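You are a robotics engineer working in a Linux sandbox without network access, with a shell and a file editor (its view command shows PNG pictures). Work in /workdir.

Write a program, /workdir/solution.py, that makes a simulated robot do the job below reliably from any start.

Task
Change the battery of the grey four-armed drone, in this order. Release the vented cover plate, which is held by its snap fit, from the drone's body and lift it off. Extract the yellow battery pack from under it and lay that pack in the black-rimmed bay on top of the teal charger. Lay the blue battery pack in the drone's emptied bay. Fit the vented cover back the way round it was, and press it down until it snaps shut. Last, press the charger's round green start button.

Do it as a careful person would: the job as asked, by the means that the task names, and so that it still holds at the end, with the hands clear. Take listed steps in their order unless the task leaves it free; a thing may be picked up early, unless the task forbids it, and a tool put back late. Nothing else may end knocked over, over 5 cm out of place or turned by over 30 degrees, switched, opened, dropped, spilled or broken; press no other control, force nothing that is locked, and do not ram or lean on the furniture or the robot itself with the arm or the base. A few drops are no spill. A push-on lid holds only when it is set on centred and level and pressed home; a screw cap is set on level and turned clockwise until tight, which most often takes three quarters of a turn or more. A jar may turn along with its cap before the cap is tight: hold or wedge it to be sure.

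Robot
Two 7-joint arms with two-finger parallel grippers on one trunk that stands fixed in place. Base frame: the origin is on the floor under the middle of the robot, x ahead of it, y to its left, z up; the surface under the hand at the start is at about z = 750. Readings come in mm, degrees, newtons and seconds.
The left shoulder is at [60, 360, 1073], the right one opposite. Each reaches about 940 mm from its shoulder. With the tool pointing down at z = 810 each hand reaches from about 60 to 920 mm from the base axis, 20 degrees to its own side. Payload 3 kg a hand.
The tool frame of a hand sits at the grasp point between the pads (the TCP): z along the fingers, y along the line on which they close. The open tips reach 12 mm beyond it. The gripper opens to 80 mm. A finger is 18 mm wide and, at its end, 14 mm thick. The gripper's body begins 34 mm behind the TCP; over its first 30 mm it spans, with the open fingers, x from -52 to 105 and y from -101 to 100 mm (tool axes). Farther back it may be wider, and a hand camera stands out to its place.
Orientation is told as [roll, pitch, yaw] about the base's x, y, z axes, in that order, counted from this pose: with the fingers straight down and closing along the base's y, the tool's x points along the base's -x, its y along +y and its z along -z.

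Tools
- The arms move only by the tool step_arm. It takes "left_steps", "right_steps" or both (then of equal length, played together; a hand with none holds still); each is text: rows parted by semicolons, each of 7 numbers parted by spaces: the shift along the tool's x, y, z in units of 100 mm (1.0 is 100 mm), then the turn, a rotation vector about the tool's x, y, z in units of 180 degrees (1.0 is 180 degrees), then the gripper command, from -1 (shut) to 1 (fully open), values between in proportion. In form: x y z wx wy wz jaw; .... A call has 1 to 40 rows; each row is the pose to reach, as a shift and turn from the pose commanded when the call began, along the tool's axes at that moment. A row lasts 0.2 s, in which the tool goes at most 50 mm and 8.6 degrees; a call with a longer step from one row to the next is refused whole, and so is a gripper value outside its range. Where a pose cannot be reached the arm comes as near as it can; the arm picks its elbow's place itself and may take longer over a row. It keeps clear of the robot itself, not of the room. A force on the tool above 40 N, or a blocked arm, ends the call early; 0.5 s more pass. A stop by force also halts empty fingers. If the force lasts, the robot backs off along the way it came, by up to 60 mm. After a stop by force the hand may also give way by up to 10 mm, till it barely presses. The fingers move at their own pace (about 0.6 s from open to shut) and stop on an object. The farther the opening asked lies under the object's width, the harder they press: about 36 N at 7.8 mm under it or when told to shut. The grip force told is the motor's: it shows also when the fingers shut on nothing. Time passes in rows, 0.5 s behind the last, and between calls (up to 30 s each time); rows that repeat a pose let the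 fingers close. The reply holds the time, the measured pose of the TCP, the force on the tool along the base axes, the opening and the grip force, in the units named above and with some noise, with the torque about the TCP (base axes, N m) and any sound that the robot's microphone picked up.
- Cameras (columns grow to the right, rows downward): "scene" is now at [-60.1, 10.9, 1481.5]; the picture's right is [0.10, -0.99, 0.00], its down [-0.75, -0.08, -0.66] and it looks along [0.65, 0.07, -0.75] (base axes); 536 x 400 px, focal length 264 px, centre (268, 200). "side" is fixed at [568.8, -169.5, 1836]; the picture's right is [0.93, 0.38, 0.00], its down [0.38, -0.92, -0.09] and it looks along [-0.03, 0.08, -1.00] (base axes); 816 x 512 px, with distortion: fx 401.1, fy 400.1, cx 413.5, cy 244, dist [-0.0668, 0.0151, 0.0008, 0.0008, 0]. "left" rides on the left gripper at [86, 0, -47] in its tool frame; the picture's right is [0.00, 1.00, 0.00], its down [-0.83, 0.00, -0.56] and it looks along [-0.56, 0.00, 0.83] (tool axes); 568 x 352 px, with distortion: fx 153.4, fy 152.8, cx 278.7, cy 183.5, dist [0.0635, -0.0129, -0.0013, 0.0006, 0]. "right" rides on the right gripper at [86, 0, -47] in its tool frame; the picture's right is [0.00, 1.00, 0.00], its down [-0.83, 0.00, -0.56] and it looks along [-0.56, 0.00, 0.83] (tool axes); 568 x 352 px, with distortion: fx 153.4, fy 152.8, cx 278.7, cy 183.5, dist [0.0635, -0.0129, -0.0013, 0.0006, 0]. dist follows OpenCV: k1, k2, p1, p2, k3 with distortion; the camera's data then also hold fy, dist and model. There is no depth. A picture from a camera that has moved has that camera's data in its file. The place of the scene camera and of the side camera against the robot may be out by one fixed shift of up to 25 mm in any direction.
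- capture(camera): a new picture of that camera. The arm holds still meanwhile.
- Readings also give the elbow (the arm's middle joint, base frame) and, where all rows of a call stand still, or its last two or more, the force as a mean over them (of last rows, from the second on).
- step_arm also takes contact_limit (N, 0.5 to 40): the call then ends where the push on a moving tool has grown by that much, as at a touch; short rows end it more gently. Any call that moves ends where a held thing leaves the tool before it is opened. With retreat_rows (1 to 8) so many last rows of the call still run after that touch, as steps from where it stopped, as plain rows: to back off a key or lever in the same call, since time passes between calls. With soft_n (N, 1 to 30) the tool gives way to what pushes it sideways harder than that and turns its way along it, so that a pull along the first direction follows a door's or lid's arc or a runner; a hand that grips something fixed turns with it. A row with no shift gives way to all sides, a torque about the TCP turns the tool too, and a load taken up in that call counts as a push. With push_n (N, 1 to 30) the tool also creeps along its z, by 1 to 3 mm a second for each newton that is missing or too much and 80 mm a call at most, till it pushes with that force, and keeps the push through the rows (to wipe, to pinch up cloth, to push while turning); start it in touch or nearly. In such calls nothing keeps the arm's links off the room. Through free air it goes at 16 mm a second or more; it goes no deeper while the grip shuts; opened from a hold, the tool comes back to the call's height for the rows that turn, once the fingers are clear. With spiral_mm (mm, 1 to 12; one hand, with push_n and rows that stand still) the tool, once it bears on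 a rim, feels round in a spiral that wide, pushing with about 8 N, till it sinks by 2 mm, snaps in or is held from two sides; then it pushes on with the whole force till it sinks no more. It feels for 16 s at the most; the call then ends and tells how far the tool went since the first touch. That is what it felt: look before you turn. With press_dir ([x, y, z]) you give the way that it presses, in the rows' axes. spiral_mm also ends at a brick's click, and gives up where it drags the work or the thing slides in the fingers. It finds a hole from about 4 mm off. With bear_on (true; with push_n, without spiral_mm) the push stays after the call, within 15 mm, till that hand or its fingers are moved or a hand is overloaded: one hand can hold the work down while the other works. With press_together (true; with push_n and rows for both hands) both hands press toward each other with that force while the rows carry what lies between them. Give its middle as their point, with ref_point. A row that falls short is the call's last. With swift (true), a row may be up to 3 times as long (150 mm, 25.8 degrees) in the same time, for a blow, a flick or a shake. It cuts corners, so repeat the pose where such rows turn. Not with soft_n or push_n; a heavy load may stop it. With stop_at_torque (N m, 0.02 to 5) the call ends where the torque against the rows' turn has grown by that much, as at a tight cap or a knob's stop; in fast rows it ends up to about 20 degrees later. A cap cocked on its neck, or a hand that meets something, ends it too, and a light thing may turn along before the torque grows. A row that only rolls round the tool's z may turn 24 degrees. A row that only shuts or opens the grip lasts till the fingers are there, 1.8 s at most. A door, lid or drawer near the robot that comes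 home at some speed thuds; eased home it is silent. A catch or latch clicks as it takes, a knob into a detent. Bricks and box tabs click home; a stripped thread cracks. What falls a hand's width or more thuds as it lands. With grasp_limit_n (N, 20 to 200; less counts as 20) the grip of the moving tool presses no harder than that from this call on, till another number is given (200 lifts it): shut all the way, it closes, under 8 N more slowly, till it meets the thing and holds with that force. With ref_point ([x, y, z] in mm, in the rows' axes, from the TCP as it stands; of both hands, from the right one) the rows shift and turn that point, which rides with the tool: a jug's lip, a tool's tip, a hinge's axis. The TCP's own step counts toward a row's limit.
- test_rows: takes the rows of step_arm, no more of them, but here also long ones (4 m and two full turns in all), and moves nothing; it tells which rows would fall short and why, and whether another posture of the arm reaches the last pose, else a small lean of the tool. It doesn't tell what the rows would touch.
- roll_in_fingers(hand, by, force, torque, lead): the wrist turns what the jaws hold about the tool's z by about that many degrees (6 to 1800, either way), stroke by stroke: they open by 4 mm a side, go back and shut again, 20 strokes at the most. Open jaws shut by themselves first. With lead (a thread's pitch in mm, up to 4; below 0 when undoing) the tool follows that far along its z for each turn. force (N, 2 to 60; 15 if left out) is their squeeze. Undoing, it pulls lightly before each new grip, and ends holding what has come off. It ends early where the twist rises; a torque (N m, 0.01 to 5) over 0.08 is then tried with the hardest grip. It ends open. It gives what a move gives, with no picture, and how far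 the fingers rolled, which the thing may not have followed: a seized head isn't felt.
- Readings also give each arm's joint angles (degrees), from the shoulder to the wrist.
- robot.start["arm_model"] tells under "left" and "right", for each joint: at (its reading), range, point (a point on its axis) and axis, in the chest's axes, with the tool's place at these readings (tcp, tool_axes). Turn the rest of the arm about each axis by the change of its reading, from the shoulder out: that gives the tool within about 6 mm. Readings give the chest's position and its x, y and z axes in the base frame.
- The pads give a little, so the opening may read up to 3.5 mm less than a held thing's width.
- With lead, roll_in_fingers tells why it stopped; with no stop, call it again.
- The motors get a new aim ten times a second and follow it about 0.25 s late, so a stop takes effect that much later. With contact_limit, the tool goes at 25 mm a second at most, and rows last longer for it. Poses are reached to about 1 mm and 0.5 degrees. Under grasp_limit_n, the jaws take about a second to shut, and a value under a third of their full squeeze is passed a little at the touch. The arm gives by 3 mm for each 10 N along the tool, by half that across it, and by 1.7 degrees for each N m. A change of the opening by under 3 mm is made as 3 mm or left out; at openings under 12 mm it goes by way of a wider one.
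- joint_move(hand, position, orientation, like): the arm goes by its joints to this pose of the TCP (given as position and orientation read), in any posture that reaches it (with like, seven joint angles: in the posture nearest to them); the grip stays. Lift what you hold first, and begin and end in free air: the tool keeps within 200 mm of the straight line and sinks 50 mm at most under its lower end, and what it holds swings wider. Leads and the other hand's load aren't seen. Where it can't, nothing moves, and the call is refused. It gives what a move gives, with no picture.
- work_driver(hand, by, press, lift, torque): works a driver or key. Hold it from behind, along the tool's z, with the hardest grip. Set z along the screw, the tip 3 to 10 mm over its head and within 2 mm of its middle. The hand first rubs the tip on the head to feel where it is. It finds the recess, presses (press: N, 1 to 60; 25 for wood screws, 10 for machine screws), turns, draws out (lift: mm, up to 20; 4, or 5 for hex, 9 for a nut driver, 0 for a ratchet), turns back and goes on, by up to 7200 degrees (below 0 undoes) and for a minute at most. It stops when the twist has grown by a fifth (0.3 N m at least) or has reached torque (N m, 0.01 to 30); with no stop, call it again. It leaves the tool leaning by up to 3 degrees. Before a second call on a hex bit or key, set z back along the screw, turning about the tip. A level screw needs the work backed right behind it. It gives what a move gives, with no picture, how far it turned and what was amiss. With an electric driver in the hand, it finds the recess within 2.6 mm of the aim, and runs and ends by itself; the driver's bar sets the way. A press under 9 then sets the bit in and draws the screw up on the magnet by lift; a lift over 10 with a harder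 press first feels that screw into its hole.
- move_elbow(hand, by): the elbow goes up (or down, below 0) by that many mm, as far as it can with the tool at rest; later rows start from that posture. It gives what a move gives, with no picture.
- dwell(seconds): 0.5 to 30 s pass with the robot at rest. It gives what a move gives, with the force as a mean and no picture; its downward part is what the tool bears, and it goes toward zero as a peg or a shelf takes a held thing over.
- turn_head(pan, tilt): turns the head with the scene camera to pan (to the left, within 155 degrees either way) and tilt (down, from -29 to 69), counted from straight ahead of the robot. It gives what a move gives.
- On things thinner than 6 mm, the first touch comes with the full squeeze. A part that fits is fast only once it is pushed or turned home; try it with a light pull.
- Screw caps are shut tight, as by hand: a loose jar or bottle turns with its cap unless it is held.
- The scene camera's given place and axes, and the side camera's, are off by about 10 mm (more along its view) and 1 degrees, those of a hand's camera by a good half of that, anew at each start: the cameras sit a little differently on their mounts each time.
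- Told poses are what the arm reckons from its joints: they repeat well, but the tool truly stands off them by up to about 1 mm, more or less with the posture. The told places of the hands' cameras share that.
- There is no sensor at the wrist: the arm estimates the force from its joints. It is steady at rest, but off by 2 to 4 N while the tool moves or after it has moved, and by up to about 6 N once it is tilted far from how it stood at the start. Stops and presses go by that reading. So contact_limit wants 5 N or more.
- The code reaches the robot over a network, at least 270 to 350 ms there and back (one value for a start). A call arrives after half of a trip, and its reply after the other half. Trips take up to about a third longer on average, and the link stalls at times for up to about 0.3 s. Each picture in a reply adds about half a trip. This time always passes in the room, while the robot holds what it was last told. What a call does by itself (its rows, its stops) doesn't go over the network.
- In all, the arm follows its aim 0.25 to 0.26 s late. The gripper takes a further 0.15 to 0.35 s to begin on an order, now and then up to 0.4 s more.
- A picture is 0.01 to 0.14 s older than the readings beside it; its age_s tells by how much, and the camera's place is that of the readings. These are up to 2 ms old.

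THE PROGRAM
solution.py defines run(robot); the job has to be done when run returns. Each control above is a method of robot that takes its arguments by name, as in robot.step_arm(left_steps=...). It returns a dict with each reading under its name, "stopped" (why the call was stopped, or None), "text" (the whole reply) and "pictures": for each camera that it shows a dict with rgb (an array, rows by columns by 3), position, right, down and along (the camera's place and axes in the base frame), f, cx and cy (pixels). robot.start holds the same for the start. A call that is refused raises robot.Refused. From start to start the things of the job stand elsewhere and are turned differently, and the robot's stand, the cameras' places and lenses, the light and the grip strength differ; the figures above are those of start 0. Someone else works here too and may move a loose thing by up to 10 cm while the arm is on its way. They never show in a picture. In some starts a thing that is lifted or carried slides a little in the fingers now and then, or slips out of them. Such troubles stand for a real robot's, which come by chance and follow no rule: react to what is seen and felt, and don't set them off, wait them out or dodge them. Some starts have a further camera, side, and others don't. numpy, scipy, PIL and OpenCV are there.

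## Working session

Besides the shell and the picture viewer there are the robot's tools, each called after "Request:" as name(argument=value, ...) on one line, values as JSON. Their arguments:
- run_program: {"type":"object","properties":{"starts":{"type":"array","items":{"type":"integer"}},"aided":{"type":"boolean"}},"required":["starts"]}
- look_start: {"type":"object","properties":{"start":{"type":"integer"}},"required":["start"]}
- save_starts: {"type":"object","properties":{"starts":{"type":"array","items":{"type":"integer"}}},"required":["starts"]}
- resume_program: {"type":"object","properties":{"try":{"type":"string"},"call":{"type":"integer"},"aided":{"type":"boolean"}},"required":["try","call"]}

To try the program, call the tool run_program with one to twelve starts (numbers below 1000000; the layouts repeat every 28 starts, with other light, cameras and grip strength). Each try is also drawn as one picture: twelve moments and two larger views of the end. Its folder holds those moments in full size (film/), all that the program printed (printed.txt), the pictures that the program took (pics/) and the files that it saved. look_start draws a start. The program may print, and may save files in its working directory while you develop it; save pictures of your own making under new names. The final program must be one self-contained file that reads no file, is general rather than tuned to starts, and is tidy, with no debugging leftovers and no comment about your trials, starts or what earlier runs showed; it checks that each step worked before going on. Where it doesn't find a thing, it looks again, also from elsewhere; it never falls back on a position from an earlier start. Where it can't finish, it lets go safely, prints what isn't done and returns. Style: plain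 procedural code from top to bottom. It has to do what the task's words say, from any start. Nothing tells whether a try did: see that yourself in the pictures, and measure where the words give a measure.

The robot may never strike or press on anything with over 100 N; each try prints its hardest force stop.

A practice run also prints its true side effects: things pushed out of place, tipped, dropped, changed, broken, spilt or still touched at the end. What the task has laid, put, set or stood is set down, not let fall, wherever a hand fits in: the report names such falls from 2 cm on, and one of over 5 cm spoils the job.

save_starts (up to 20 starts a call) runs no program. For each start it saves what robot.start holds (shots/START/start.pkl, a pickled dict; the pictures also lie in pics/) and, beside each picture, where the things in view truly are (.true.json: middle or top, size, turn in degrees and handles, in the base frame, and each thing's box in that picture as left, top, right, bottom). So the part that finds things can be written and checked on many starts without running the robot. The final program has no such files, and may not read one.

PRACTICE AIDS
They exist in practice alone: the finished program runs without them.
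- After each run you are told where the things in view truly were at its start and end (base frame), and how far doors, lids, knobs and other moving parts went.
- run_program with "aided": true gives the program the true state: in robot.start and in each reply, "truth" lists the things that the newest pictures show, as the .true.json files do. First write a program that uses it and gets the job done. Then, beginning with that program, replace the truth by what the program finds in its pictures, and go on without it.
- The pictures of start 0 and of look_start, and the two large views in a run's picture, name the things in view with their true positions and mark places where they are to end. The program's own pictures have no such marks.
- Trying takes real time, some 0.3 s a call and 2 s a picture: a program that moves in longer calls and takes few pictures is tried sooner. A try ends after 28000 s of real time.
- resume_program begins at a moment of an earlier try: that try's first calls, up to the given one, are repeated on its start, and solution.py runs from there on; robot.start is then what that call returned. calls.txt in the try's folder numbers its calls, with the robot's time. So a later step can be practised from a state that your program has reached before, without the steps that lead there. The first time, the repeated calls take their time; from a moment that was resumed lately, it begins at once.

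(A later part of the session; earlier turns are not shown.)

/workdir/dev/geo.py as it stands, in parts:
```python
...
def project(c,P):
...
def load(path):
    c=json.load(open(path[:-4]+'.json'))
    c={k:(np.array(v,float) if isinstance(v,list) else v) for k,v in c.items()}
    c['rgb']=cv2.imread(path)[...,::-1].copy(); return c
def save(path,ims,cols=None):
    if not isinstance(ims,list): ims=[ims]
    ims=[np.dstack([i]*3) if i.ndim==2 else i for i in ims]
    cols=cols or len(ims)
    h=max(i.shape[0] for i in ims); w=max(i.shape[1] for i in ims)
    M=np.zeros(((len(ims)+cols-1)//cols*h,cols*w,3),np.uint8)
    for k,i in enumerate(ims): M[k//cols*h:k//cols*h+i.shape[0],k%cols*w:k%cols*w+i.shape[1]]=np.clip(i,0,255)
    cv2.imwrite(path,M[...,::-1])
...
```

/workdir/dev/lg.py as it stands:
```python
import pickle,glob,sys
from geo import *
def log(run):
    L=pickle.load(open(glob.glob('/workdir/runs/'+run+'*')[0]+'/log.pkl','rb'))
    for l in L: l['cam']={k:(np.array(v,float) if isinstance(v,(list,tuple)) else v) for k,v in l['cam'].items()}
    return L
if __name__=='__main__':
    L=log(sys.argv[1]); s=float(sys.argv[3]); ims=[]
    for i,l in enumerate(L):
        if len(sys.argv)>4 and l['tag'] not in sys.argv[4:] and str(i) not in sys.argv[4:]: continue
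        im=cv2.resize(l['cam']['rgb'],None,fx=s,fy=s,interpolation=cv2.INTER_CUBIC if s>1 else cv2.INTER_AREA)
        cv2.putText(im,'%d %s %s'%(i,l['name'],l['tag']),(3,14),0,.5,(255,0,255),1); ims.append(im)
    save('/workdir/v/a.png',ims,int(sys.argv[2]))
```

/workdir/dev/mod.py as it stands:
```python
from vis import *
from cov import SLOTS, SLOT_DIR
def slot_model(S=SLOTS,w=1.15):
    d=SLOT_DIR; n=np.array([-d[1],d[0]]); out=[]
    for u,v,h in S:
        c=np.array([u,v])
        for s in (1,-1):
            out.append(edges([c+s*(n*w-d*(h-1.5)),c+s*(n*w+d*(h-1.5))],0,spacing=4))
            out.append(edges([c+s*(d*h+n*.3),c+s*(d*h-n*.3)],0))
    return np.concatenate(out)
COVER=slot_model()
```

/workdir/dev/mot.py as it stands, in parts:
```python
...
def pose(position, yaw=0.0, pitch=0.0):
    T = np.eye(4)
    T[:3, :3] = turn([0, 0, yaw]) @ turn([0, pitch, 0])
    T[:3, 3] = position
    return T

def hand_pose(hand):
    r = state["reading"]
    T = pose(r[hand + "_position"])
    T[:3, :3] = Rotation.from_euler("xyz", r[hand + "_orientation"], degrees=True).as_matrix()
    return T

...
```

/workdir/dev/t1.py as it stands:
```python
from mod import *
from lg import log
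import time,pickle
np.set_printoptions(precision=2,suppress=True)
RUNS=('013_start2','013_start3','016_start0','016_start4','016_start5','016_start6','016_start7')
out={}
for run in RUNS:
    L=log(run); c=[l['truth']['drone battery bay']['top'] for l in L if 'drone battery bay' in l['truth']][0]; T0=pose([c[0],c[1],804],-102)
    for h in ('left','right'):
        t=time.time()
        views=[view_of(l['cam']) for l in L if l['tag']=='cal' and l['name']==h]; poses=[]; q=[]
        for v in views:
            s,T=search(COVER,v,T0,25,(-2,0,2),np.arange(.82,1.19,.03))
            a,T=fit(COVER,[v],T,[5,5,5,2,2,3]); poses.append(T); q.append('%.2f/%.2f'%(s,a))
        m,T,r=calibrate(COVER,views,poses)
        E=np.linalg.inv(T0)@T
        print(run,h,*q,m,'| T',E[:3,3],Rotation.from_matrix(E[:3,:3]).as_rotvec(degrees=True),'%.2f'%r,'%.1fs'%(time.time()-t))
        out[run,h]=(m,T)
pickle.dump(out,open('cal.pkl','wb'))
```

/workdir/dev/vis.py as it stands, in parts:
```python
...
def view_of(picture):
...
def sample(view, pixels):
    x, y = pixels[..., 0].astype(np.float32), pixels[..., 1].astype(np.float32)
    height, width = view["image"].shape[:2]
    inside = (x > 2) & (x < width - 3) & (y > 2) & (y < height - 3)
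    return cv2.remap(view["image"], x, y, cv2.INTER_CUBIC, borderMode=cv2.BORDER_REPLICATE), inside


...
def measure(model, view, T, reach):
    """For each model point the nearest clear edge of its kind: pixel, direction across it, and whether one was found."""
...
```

```bash
cd /workdir; cat dev/cov.py | head -40; cat dev/geo.py; cat dev/vw.py; cat shots/0/pics/*scene*.true.json 2>/dev/null | head -c 5000; ls shots/0 shots/0/pics
```

```text
from geo import *
SLOTS=np.array([
    (-43.6, -17.2, 7.2), (-44.3, -11.0, 7.2), (-45.1, -4.7, 7.3), (-45.8, 1.7, 7.3), (-46.1, 8.1, 6.9), (-45.9, 14.6, 6.0), (-45.2, 21.1, 4.6),
    (-22.4, -30.8, 7.1), (-23.0, -24.8, 7.1), (-23.7, -18.8, 7.1), (-24.6, -12.6, 7.1), (-25.2, -6.5, 7.1), (-25.8, -0.2, 7.1), (-26.6, 6.1, 7.1), (-27.4, 12.5, 7.1), (-28.1, 19.0, 7.1), (-28.8, 25.6, 7.1), (-29.5, 32.2, 7.1),
    (-3.8, -25.5, 7.0), (-4.6, -19.6, 7.0), (-5.2, -13.5, 7.0), (-6.0, -7.4, 7.0), (-6.8, -1.3, 7.0), (-7.5, 5.0, 7.0), (-8.2, 11.4, 7.0), (-8.9, 17.7, 7.0), (-9.7, 24.2, 7.0),
    (14.5, -26.1, 5.1), (14.1, -20.5, 6.9), (13.4, -14.6, 6.9), (12.9, -8.6, 6.9), (12.2, -2.6, 6.9), (11.4, 3.4, 6.9), (10.7, 9.6, 6.9), (10.1, 15.8, 6.9), (9.4, 22.2, 6.9),
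    (32.3, -21.3, 6.8), (31.6, -15.4, 6.8), (31.0, -9.5, 6.8), (30.3, -3.4, 6.8), (29.6, 2.7, 6.8), (28.9, 8.9, 6.8), (28.2, 15.2, 6.8),
    (47.8, -22.2, 4.0), (48.0, -16.4, 5.3), (47.9, -10.5, 5.7), (47.5, -4.5, 6.0), (47.0, 1.5, 6.3), (46.6, 7.7, 6.4), (46.0, 13.9, 6.4),
])
SLOT_XYZ=np.c_[SLOTS[:,:2],np.zeros(len(SLOTS))]
SLOT_DIR=np.array([np.cos(np.radians(-3.6)),np.sin(np.radians(-3.6))])
def flat_view(cam,R,t,half,res):
    """picture laid on the plane z=0 of the frame R,t: columns follow its x, rows its y"""
    nx,ny=int(half[0]/res),int(half[1]/res)
    X,Y=np.meshgrid(np.arange(-nx,nx+1)*res,np.arange(-ny,ny+1)*res)
    uv=np.nan_to_num(project(cam,t+X[...,None]*R[:,0]+Y[...,None]*R[:,1]),nan=-9).astype(np.float32)
    h,w=cam['rgb'].shape[:2]
    seen=(uv[...,0]>1)&(uv[...,0]<w-2)&(uv[...,1]>1)&(uv[...,1]<h-2)
    return cv2.remap(cam['rgb'].astype(np.float32),uv[...,0],uv[...,1],cv2.INTER_CUBIC,borderMode=cv2.BORDER_REPLICATE),seen,X,Y
def slot_darkness(im,res):
    g=cv2.GaussianBlur(im.min(2),(0,0),0.4/res); n=2*int(2.7/res)+1
    top=cv2.morphologyEx(g,cv2.MORPH_CLOSE,cv2.getStructuringElement(cv2.MORPH_ELLIPSE,(n,n)))
    return (top-g)/(top+25)
def slot_template(yaw,scale,res=1.):
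    n=int(66*scale/res); T=np.zeros((2*n+1,2*n+1),np.uint8); M=Rz(yaw)[:2,:2]*scale/res
    for u,v,h in SLOTS:
        a,b=[np.round((M@(np.array([u,v])+s*(h-1)*SLOT_DIR)+n)*16).astype(int) for s in (-1,1)]
        cv2.line(T,tuple(a),tuple(b),255,1,cv2.LINE_AA,4)
    T=cv2.GaussianBlur(T.astype(np.float32),(0,0),0.8/res)
    return T-cv2.GaussianBlur(T,(0,0),2.5/res)
def search_cover(cam,R,t,reach,yaws,scales):
    im,seen,X,Y=flat_view(cam,R,t,(reach+80,reach+80),1.)
    D=slot_darkness(im,1.)*seen; D=D-cv2.GaussianBlur(D,(0,0),2.5); D=np.clip(D,-.1,.1).astype(np.float32)
    best=(-1,)
    for s in scales:
        for a in yaws:
            T=slot_template(a,s); n=len(T)//2
            _,v,_,(i,j)=cv2.minMaxLoc(cv2.matchTemplate(D,T/np.linalg.norm(T),cv2.TM_CCORR))
            v/=s
            if v>best[0]: best=(v,a,s,X[j+n,i+n],Y[j+n,i+n])
import numpy as np, cv2, pickle, json
from scipy.spatial.transform import Rotation as Rot
np.set_printoptions(precision=2,suppress=True,linewidth=200)
def project(c,P):
    d=np.asarray(P,float)-c['position']
    z=d@c['along']; z=np.where(z>1e-3,z,np.nan)
    x=d@c['right']/z; y=d@c['down']/z
    if c.get('dist') is not None:
        k1,k2,p1,p2,k3=c['dist']; r2=x*x+y*y; r2=np.where(r2<6,r2,np.nan)
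        g=1+r2*(k1+r2*(k2+r2*k3))
        x,y=x*g+2*p1*x*y+p2*(r2+2*x*x), y*g+p1*(r2+2*y*y)+2*p2*x*y
    return np.stack([c['f']*x+c['cx'],c.get('fy',c['f'])*y+c['cy']],-1)
def rays(c,uv):
    uv=np.asarray(uv,float)
    xd=(uv[...,0]-c['cx'])/c['f']; yd=(uv[...,1]-c['cy'])/c.get('fy',c['f']); x,y=xd,yd
    if c.get('dist') is not None:
        k1,k2,p1,p2,k3=c['dist']
        for _ in range(15):
            r2=x*x+y*y; g=1+r2*(k1+r2*(k2+r2*k3))
            x,y=(xd-2*p1*x*y-p2*(r2+2*x*x))/g,(yd-p1*(r2+2*y*y)-2*p2*x*y)/g
    return x[...,None]*c['right']+y[...,None]*c['down']+c['along']
def hit(c,uv,z):
    d=rays(c,uv); return c['position']+d*((z-c['position'][2])/d[...,2])[...,None]
def ortho(c,ctr,half,res,yaw=0,grid=0):
    # picture: up=+x(local), left=+y(local)
    n0=int(2*half[0]/res); n1=int(2*half[1]/res)
    a=half[0]-(np.arange(n0)+.5)*res; b=half[1]-(np.arange(n1)+.5)*res
    A,B=np.meshgrid(a,b,indexing='ij'); cs,sn=np.cos(np.radians(yaw)),np.sin(np.radians(yaw))
    P=np.stack([ctr[0]+cs*A-sn*B,ctr[1]+sn*A+cs*B,np.full_like(A,ctr[2])],-1)
    uv=np.nan_to_num(project(c,P),nan=-9).astype(np.float32)
    im=cv2.remap(c['rgb'],uv[...,0],uv[...,1],cv2.INTER_CUBIC)
    if grid:
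        im=im.copy()
        for g in range(-int(half[0]//grid)*grid,int(half[0])+1,grid):
            r=int((half[0]-g)/res)
            for h in range(-int(half[1]//grid)*grid,int(half[1])+1,grid):
                q=int((half[1]-h)/res); cv2.drawMarker(im,(q,r),(255,0,0) if g and h else (0,255,0),0,5,1)
            cv2.putText(im,str(g),(0,r+4),0,.35,(255,255,0),1)
        for h in range(-int(half[1]//grid)*grid,int(half[1])+1,grid):
            cv2.putText(im,str(h),(int((half[1]-h)/res)-8,10),0,.35,(255,255,0),1)
    return im
def load(path):
    c=json.load(open(path[:-4]+'.json'))
    c={k:(np.array(v,float) if isinstance(v,list) else v) for k,v in c.items()}
    c['rgb']=cv2.imread(path)[...,::-1].copy(); return c
def save(path,ims,cols=None):
    if not isinstance(ims,list): ims=[ims]
    ims=[np.dstack([i]*3) if i.ndim==2 else i for i in ims]
    cols=cols or len(ims)
    h=max(i.shape[0] for i in ims); w=max(i.shape[1] for i in ims)
    M=np.zeros(((len(ims)+cols-1)//cols*h,cols*w,3),np.uint8)
    for k,i in enumerate(ims): M[k//cols*h:k//cols*h+i.shape[0],k%cols*w:k%cols*w+i.shape[1]]=np.clip(i,0,255)
    cv2.imwrite(path,M[...,::-1])
from scipy.optimize import least_squares
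from scipy import ndimage as ndi
def fixcam(c,e):
    c=dict(c); M=np.stack([c['right'],c['down'],c['along']],1)
    U,_,Vt=np.linalg.svd(M); M=U@Vt
    c['position']=c['position']+M@e[:3]; M=M@Rot.from_rotvec(np.radians(e[3:])).as_matrix()
    c['right'],c['down'],c['along']=M.T; return c
def Rz(a):
    return Rot.from_euler('z',a,degrees=True).as_matrix()
import sys,glob
from geo import *
# vw.py run cols scale x0 y0 x1 y1 names...
run=glob.glob('/workdir/runs/'+sys.argv[1]+'*')[0]; cols=int(sys.argv[2]); s=float(sys.argv[3]); x0,y0,x1,y1=map(int,sys.argv[4:8])
fs=sorted(glob.glob(run+'/pics/*.png'))
if len(sys.argv)>8: fs=[f for n in sys.argv[8:] for f in fs if f.split('/')[-1].startswith(n)]
ims=[]
for f in fs:
    im=cv2.resize(cv2.imread(f)[y0:y1,x0:x1,::-1],None,fx=s,fy=s,interpolation=cv2.INTER_CUBIC if s>1 else cv2.INTER_AREA)
    cv2.putText(im,f.split('/')[-1][:-4],(3,14),0,.5,(255,0,255),1); ims.append(im)
save('/workdir/v/a.png',ims,cols)
{"time_s": 0.0, "things": [{"name": "drone frame", "centre": [415.0, 187.0, 780.0], "size": [247.0, 311.0, 61.0], "yaw": -90.0, "tilt": 0, "foot_top_z": [750.0, 811.0], "box": [169, 184, 266, 278]}, {"name": "yellow battery pack", "centre": [415.0, 169.0, 790.0], "size": [70.0, 26.0, 20.0], "yaw": -90.0, "tilt": 0, "foot_top_z": [780.0, 800.0], "box": [216, 221, 240, 232]}, {"name": "charger bay", "top": [862.0, -344.0, 780.0], "size": [74.0, 30.0], "yaw": -90.0}, {"name": "blue battery pack", "centre": [359.0, -134.0, 760.0], "size": [70.0, 26.0, 20.0], "yaw": 113.0, "tilt": 0, "foot_top_z": [750.0, 770.0], "box": [313, 249, 338, 265]}, {"name": "drone battery bay", "top": [415.0, 169.0, 753.0], "size": [74.0, 30.0], "yaw": -102.0}, {"name": "charger start button", "centre": [796.0, -420.0, 782.0], "handles": [[796.0, -420.0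, 785.0]], "moves": "slides", "axis": [0.0, 0.0, -1.0], "now": -0.0, "shut_open": [0.0, 2.0]}, {"name": "vented cover", "centre": [419.0, 170.0, 796.0], "size": [133.0, 103.0, 17.0], "yaw": -90.0, "tilt": 0, "foot_top_z": [787.0, 804.0], "box": [205, 211, 250, 241]}, {"name": "space key", "centre": [615.0, 167.0, 755.0], "handles": [[615.0, 167.0, 756.0]], "moves": "slides", "axis": [0.05, 0.0, -1.0], "now": -0.0, "shut_open": [0.0, 1.0], "box": [225, 185, 255, 190]}, {"name": "left alt key", "centre": [612.0, 236.0, 755.0], "handles": [[612.0, 236.0, 756.0]], "moves": "slides", "axis": [0.05, 0.0, -1.0], "now": -0.0, "shut_open": [0.0, 1.0]}, {"name": "letter v key", "centre": [632.0, 196.0, 756.0], "handles": [[632.0, 196.0, 757.0]], "moves": "slides", "axis": [0.05, 0.0, -1.0], "now": -0.0, "shut_open": [0.0, 1.0]}, {"name": "letter b key", "centre": [632.0, 177.0, 756.0], "handles": [[632.0, 177.0, 757.0]], "moves": "slides", "axis": [0.05, 0.0, -1.0], "now": -0.0, "shut_open": [0.0, 1.0]}, {"name": "letter c key", "centre": [631.0, 214.0, 756.0], "handles": [[631.0, 214.0, 757.0]], "moves": "slides", "axis": [0.05, 0.0, -1.0], "now": -0.0, "shut_open": [0.0, 1.0]}, {"name": "letter n key", "centre": [633.0, 159.0, 756.0], "handles": [[633.0, 159.0, 757.0]], "moves": "slides", "axis": [0.05, 0.0, -1.0], "now": -0.0, "shut_open": [0.0, 1.0]}, {"name": "letter x key", "centre": [630.0, 233.0, 756.0], "handles": [[630.0, 233.0, 757.0]], "moves": "slides", "axis": [0.05, 0.0, -1.0], "now": -0.0, "shut_open": [0.0, 1.0]}, {"name": "function key", "centre": [611.0, 262.0, 755.0], "handles": [[611.0, 262.0, 756.0]], "moves": "slides", "axis": [0.05, 0.0, -1.0], "now": -0.0, "shut_open": [0.0, 1.0]}, {"name": "letter m key", "centre": [634.0, 140.0, 756.0], "handles": [[634.0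, 140.0, 757.0]], "moves": "slides", "axis": [0.05, 0.0, -1.0], "now": -0.0, "shut_open": [0.0, 1.0]}]}shots/0:
pics
start.pkl

shots/0/pics:
000_left.json
000_left.png
000_left.true.json
000_right.json
000_right.png
000_right.true.json
000_scene.json
000_scene.png
000_scene.true.json
000_side.json
000_side.png
000_side.true.json
```

View /workdir/start0/pics/000_scene.png

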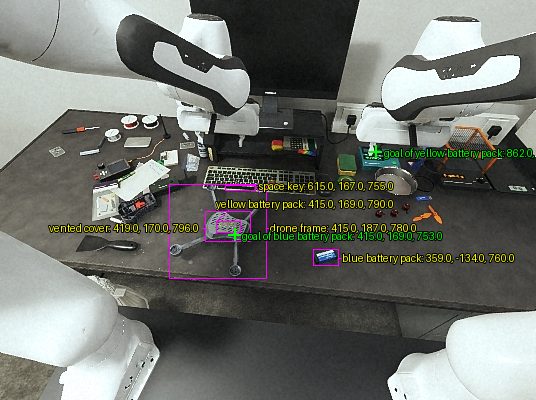

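```bash
cd /workdir/dev; python3 lg.py 016_start4 5 0.7
```

```text
(no output)
```

View /workdir/v/a.png

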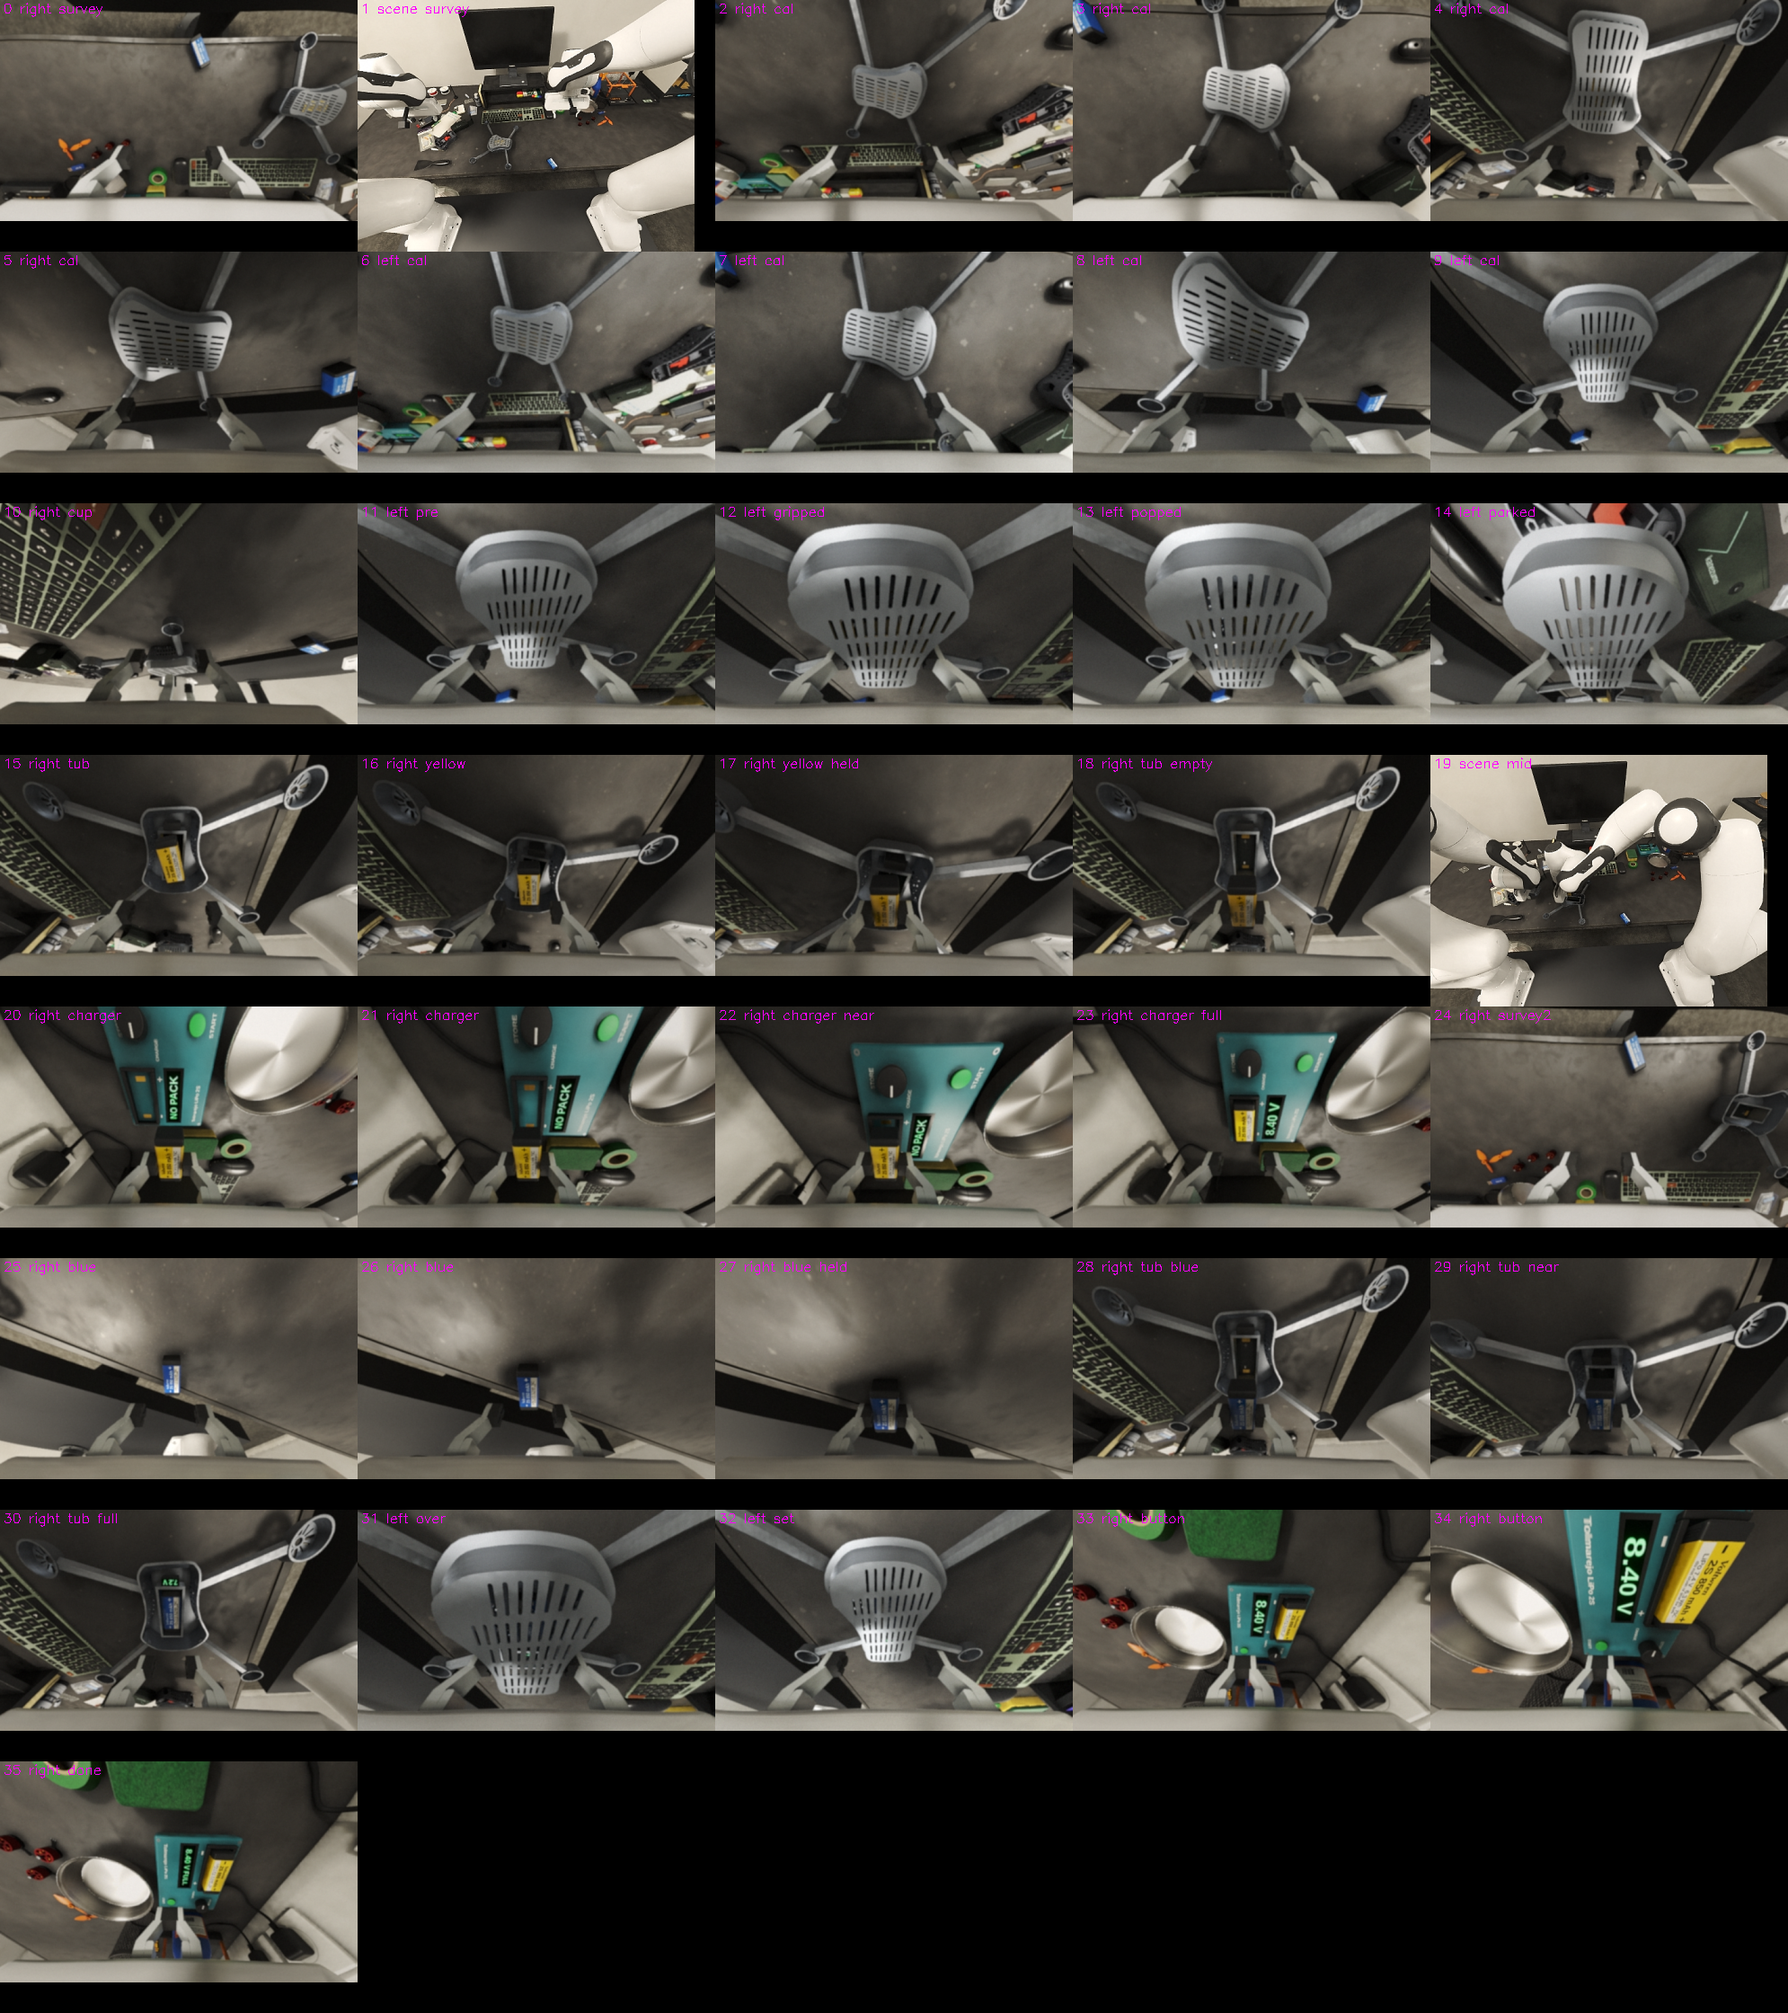

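```bash
cd /workdir/dev; python3 lg.py 016_start7 4 0.8 cal; sed -i 's/np.arange(.82,1.19,.03)/np.arange(.70,1.35,.03)/' t1.py; python3 t1.py
```

```text
013_start2 left 0.72/0.99 0.76/0.99 0.74/0.93 0.74/0.93 [ 1.89  2.38  2.72  0.17  0.36 -0.61] | T [1.12 0.77 0.02] [ 0.19 -0.05  0.11] 0.18 5.7s
013_start2 right 0.72/0.99 0.75/1.00 0.74/0.99 0.71/0.98 [ 2.42 -0.95 -6.24  0.26  0.22 -1.23] | T [ 0.61 -0.1  -0.26] [ 0.06 -0.03  0.83] 0.19 5.7s
013_start3 left 0.77/0.99 0.80/0.99 0.77/0.93 0.73/0.94 [-1.62  1.01  3.64 -0.87  0.24  0.11] | T [1.74 0.23 0.58] [ 0.3  -0.16 -0.55] 0.15 5.9s
013_start3 right 0.78/0.99 0.80/0.99 0.78/0.94 0.76/0.97 [-7.86 -0.46  3.43  0.22  0.39 -0.15] | T [ 0.42  1.19 -0.11] [ 0.13 -0.31  0.26] 0.22 5.9s
016_start0 left 0.77/0.99 0.82/1.00 0.78/0.90 0.83/0.94 [ 1.95  4.6  14.07  0.33  0.58 -0.07] | T [-0.13 -0.13  0.28] [0.02 0.05 0.66] 0.23 4.1s
016_start0 right 0.80/1.00 0.76/0.99 0.77/0.95 0.80/0.94 [-2.95 -2.92  4.3   0.96 -0.08  0.05] | T [1.63 1.22 1.2 ] [ 0.3   0.03 -0.26] 0.20 3.9s
016_start4 left 0.72/0.99 0.78/0.99 0.72/0.96 0.73/0.97 [ 4.89  5.58 -1.86 -1.    0.12  0.08] | T [0.49 0.12 0.12] [0.03 0.   0.15] 0.20 3.9s
016_start4 right 0.69/0.99 0.71/0.99 0.70/0.99 0.58/0.97 [  5.42  -0.21 -13.13  -0.06  -0.12  -0.13] | T [1.57 0.79 0.91] [ 0.04 -0.03 -0.56] 0.18 3.9s
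016_start5 left 0.73/1.00 0.79/0.99 0.77/0.96 0.77/0.96 [ 6.35 -1.01  0.81  0.25  0.42 -0.22] | T [1.71 0.42 0.22] [ 0.03 -0.05 -0.11] 0.19 4.4s
016_start5 right 0.77/0.99 0.77/1.00 0.76/0.97 0.76/0.98 [-0.79  4.33 -3.89 -0.4  -0.21  0.1 ] | T [ 0.03 -0.22  0.4 ] [ 0.05 -0.02 -0.36] 0.19 5.7s
016_start6 left 0.78/0.99 0.81/0.99 0.74/0.88 0.83/0.93 [-0.17  3.63 14.43  0.05  0.37 -0.38] | T [1.24 0.02 0.53] [0.01 0.03 0.34] 0.23 5.8s
016_start6 right 0.79/1.00 0.80/0.99 0.79/0.97 0.78/0.97 [ 2.7  -4.54 -0.32 -0.   -0.21  0.3 ] | T [0.36 0.83 0.2 ] [ 0.04  0.09 -0.06] 0.15 5.7s
016_start7 left 0.78/0.99 0.77/0.99 0.76/0.89 0.84/0.94 [-4.64 -4.69 18.75  0.06  0.15  0.51] | T [1.07 0.67 0.05] [0.24 0.04 0.15] 0.22 4.6s
016_start7 right 0.62/0.87 0.64/0.88 0.63/0.99 0.62/0.99 [  0.74  -3.03 -21.84  -4.24   0.85  -3.17] | T [0.48 0.89 5.57] [-1.74  0.69  2.42] 0.37 4.5s
```

View /workdir/v/a.png

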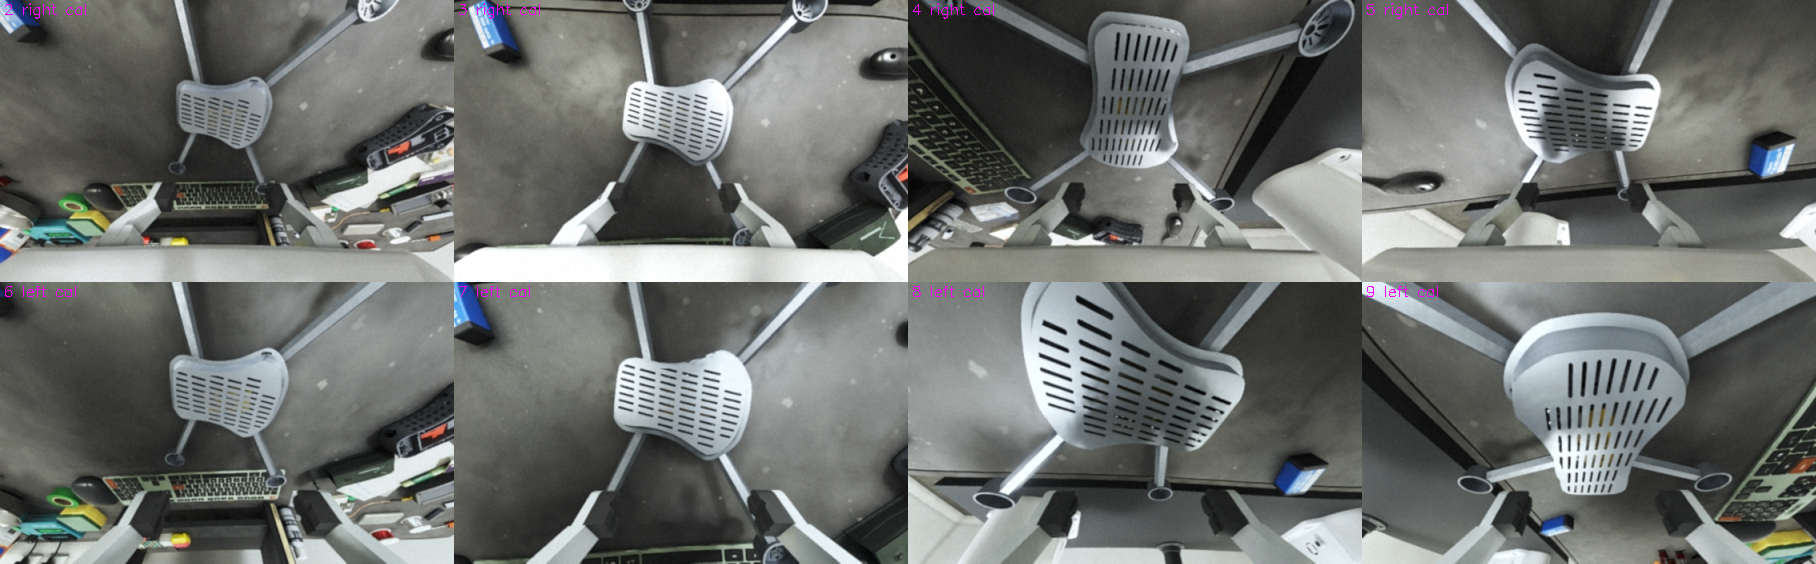

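```bash
cd /workdir/dev; cat > dv.py <<'E'
from mod import *
from lg import log
from geo import save
import pickle
np.set_printoptions(precision=2,suppress=True,linewidth=200)
CAL=pickle.load(open('cal.pkl','rb')); _L={}
def V(run,tag,name=None):
    if run not in _L: _L[run]=log(run)
    out=[]
    for l in _L[run]:
        if l['tag']==tag and (name is None or l['name']==name):
            v=view_of(l['cam']); v['l']=l; v['raw']=l['cam']['rgb']
            if (run,l['name']) in CAL: v['mount']=CAL[run,l['name']][0]
            out.append(v)
    return out
def ortho(v,T,half,cell,grid=10,gain=1,gamma=1):
    """x to the right, y up"""
    nx,ny=int(half[0]/cell),int(half[1]/cell)
    X,Y=np.meshgrid(np.arange(-nx,nx+1)*cell,-np.arange(-ny,ny+1)*cell)
    im,ins=sample({**v,'image':v['raw'].astype(np.float32)},project(v,T,np.stack([X,Y,0*X],-1)))
    im=np.clip(255*(np.clip(im,0,255)*gain/255)**gamma*ins[...,None],0,255).astype(np.uint8).copy()
    if grid:
        for gx in range(-int(half[0]//grid)*grid,int(half[0])+1,grid):
            for gy in range(-int(half[1]//grid)*grid,int(half[1])+1,grid):
                cv2.circle(im,(int(nx+gx/cell),int(ny-gy/cell)),1,(255,0,0) if gx and gy else (0,255,0),-1)
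                if gx==0: cv2.putText(im,str(gy),(0,int(ny-gy/cell)+4),0,.35,(255,255,0),1)
            cv2.putText(im,str(gx),(int(nx+gx/cell)-8,10),0,.35,(255,255,0),1)
    return im
def overlay(v,model,T,s=2,crop=None,gamma=1,check=True):
    im=cv2.resize((255*(v['raw']/255.)**gamma).astype(np.uint8),None,fx=s,fy=s,interpolation=cv2.INTER_CUBIC)
    P=project(v,T,model[:,:3]); px,ac,f=measure(model,v,T,1); ok=f&(abs(((P-px)*ac).sum(1))<1)
    for p,o in zip(P,ok): cv2.circle(im,tuple(((p+.5)*s-.5).round().astype(int)),1,(0,255,0) if o or not check else (255,0,0),-1)
    if crop:
        c=((project(v,T,model[:,:3].mean(0)[None])[0])*s).astype(int); im=cv2.getRectSubPix(im,crop,tuple(map(float,c)))
    return im
def truthT(v,name,key='centre'):
    x=v['l']['truth'][name]; return pose(x[key],x['yaw'])
def handT(v):
    r=v['l']['reading']; h=v['l']['name']; T=pose(r[h+'_position']); T[:3,:3]=Rotation.from_euler('xyz',r[h+'_orientation'],degrees=True).as_matrix(); return T
def six(E): return np.r_[E[:3,3],Rotation.from_matrix(E[:3,:3]).as_rotvec(degrees=True)]
OUT='/workdir/v/a.png'
E
cat > t2.py <<'E'
from dv import *
ims=[]
for run,h,k in (('016_start6','left',1),('016_start0','left',1),('016_start7','left',3),('016_start6','right',2)):
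    v=V(run,'cal',h)[k]; ims.append(ortho(v,CAL[run,h][1]@pose([0,0,-15]),(80,62),.2))
save(OUT,ims,2)
E
python3 t2.py
```

```text
(no output)
```

View /workdir/v/a.png

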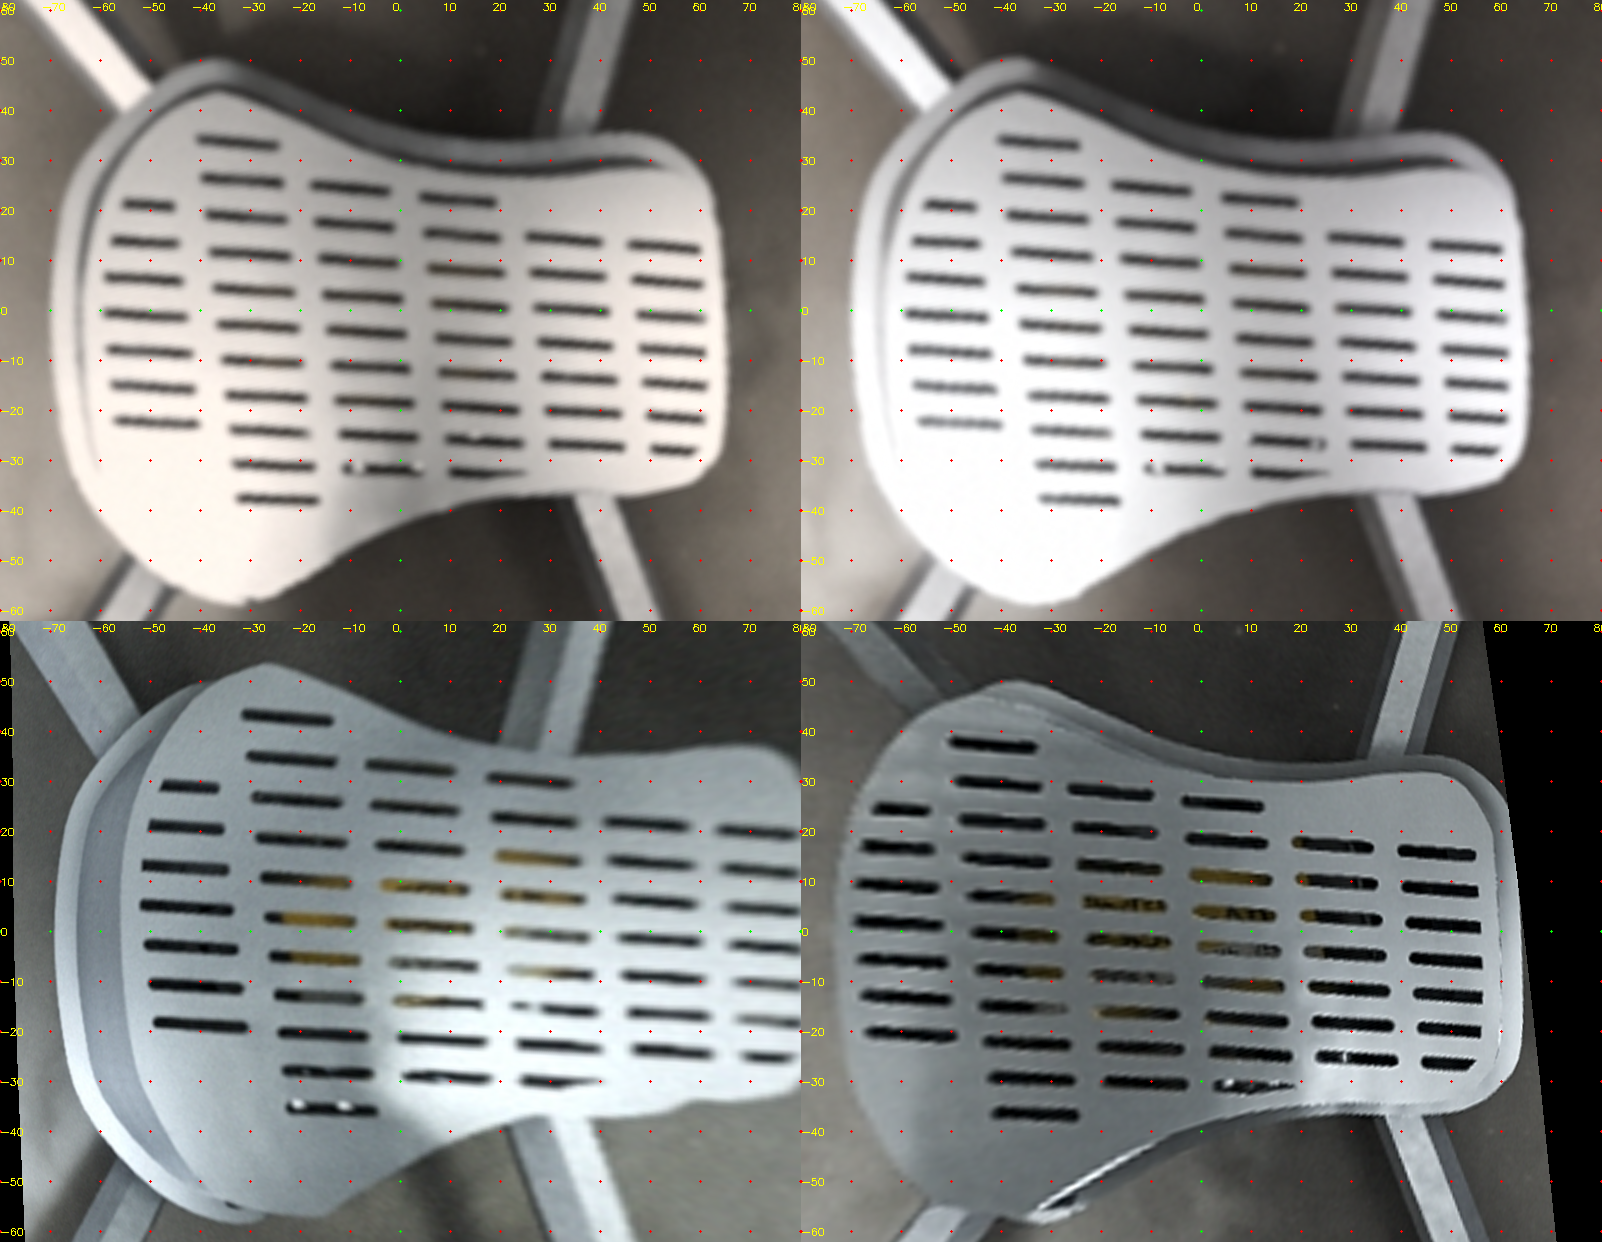

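```bash
cd /workdir/dev; cat > t2.py <<'E'
from dv import *
ims=[]
for run in ('016_start6','016_start0','013_start2','016_start5'):
    v=(V(run,'tub empty')+V(run,'tub'))[0]; T=truthT(v,'drone battery bay','top'); T[2,3]=787
    ims.append(ortho(v,T,(80,62),.2,gamma=.6))
save(OUT,ims,2)
E
python3 t2.py
```

```text
(no output)
```

View /workdir/v/a.png

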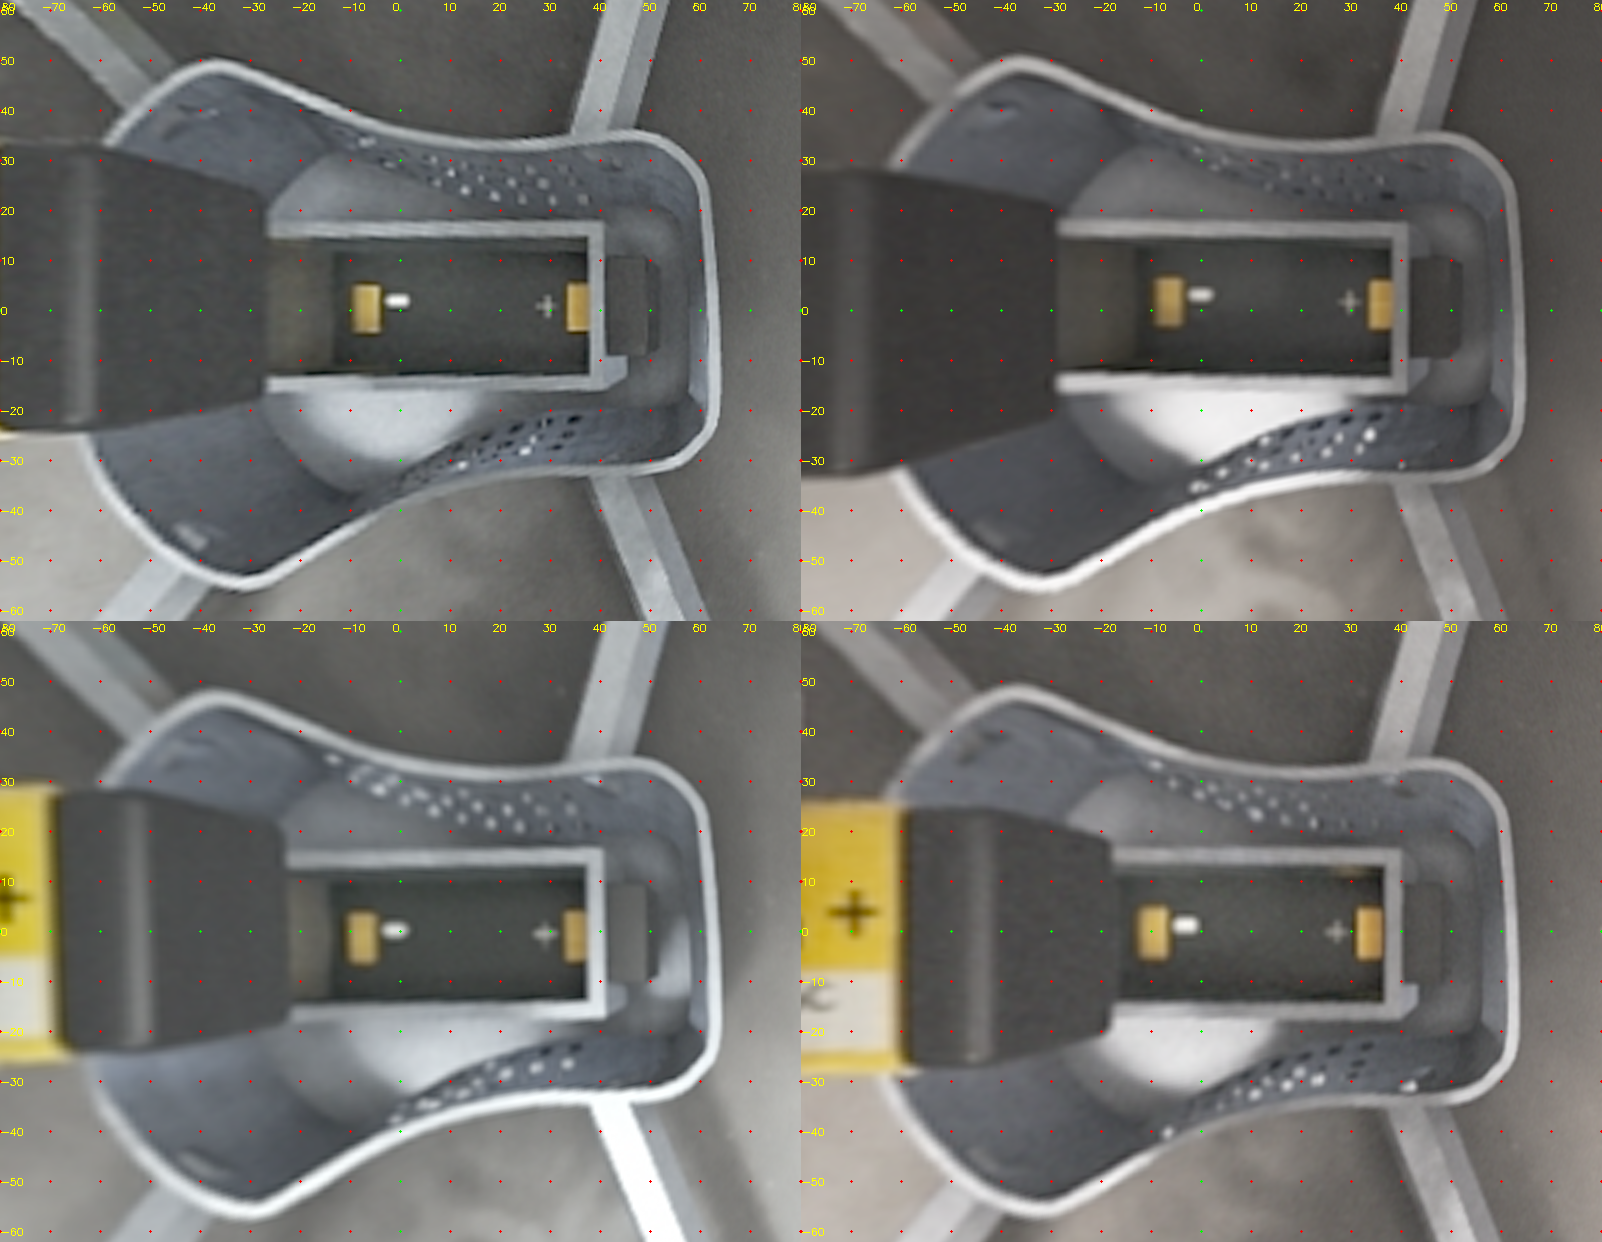

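```bash
cd /workdir/dev; cat > t2.py <<'E'
from dv import *
ims=[]
v=V('016_start6','cal','right')[1]; T=CAL['016_start6','right'][1]
ims.append(ortho(v,T@pose([-15,0,-25]),(150,170),.45,grid=20,gamma=.7))
v=V('016_start6','survey','right')[0]
ims.append(ortho(v,T@pose([-15,0,-25]),(150,170),.45,grid=20,gamma=.7))
v=V('016_start6','survey','scene')[0]
ims.append(ortho(v,T@pose([-15,0,-25]),(150,170),.45,grid=20,gamma=.7))
save(OUT,ims,3)
E
python3 t2.py; cp ../v/a.png ../v/b.png
cat > t2.py <<'E'
from dv import *
ims=[]
for run,tag,k in (('016_start6','charger full',0),('016_start6','button',0),('016_start0','charger',0),('013_start2','done',0)):
    v=V(run,tag)[k]; T=truthT(v,'charger bay','top')
    ims.append(ortho(v,T@pose([30,-30,0]),(90,72),.25,gamma=.7))
save(OUT,ims,2)
E
python3 t2.py
```

```text
(no output)
```

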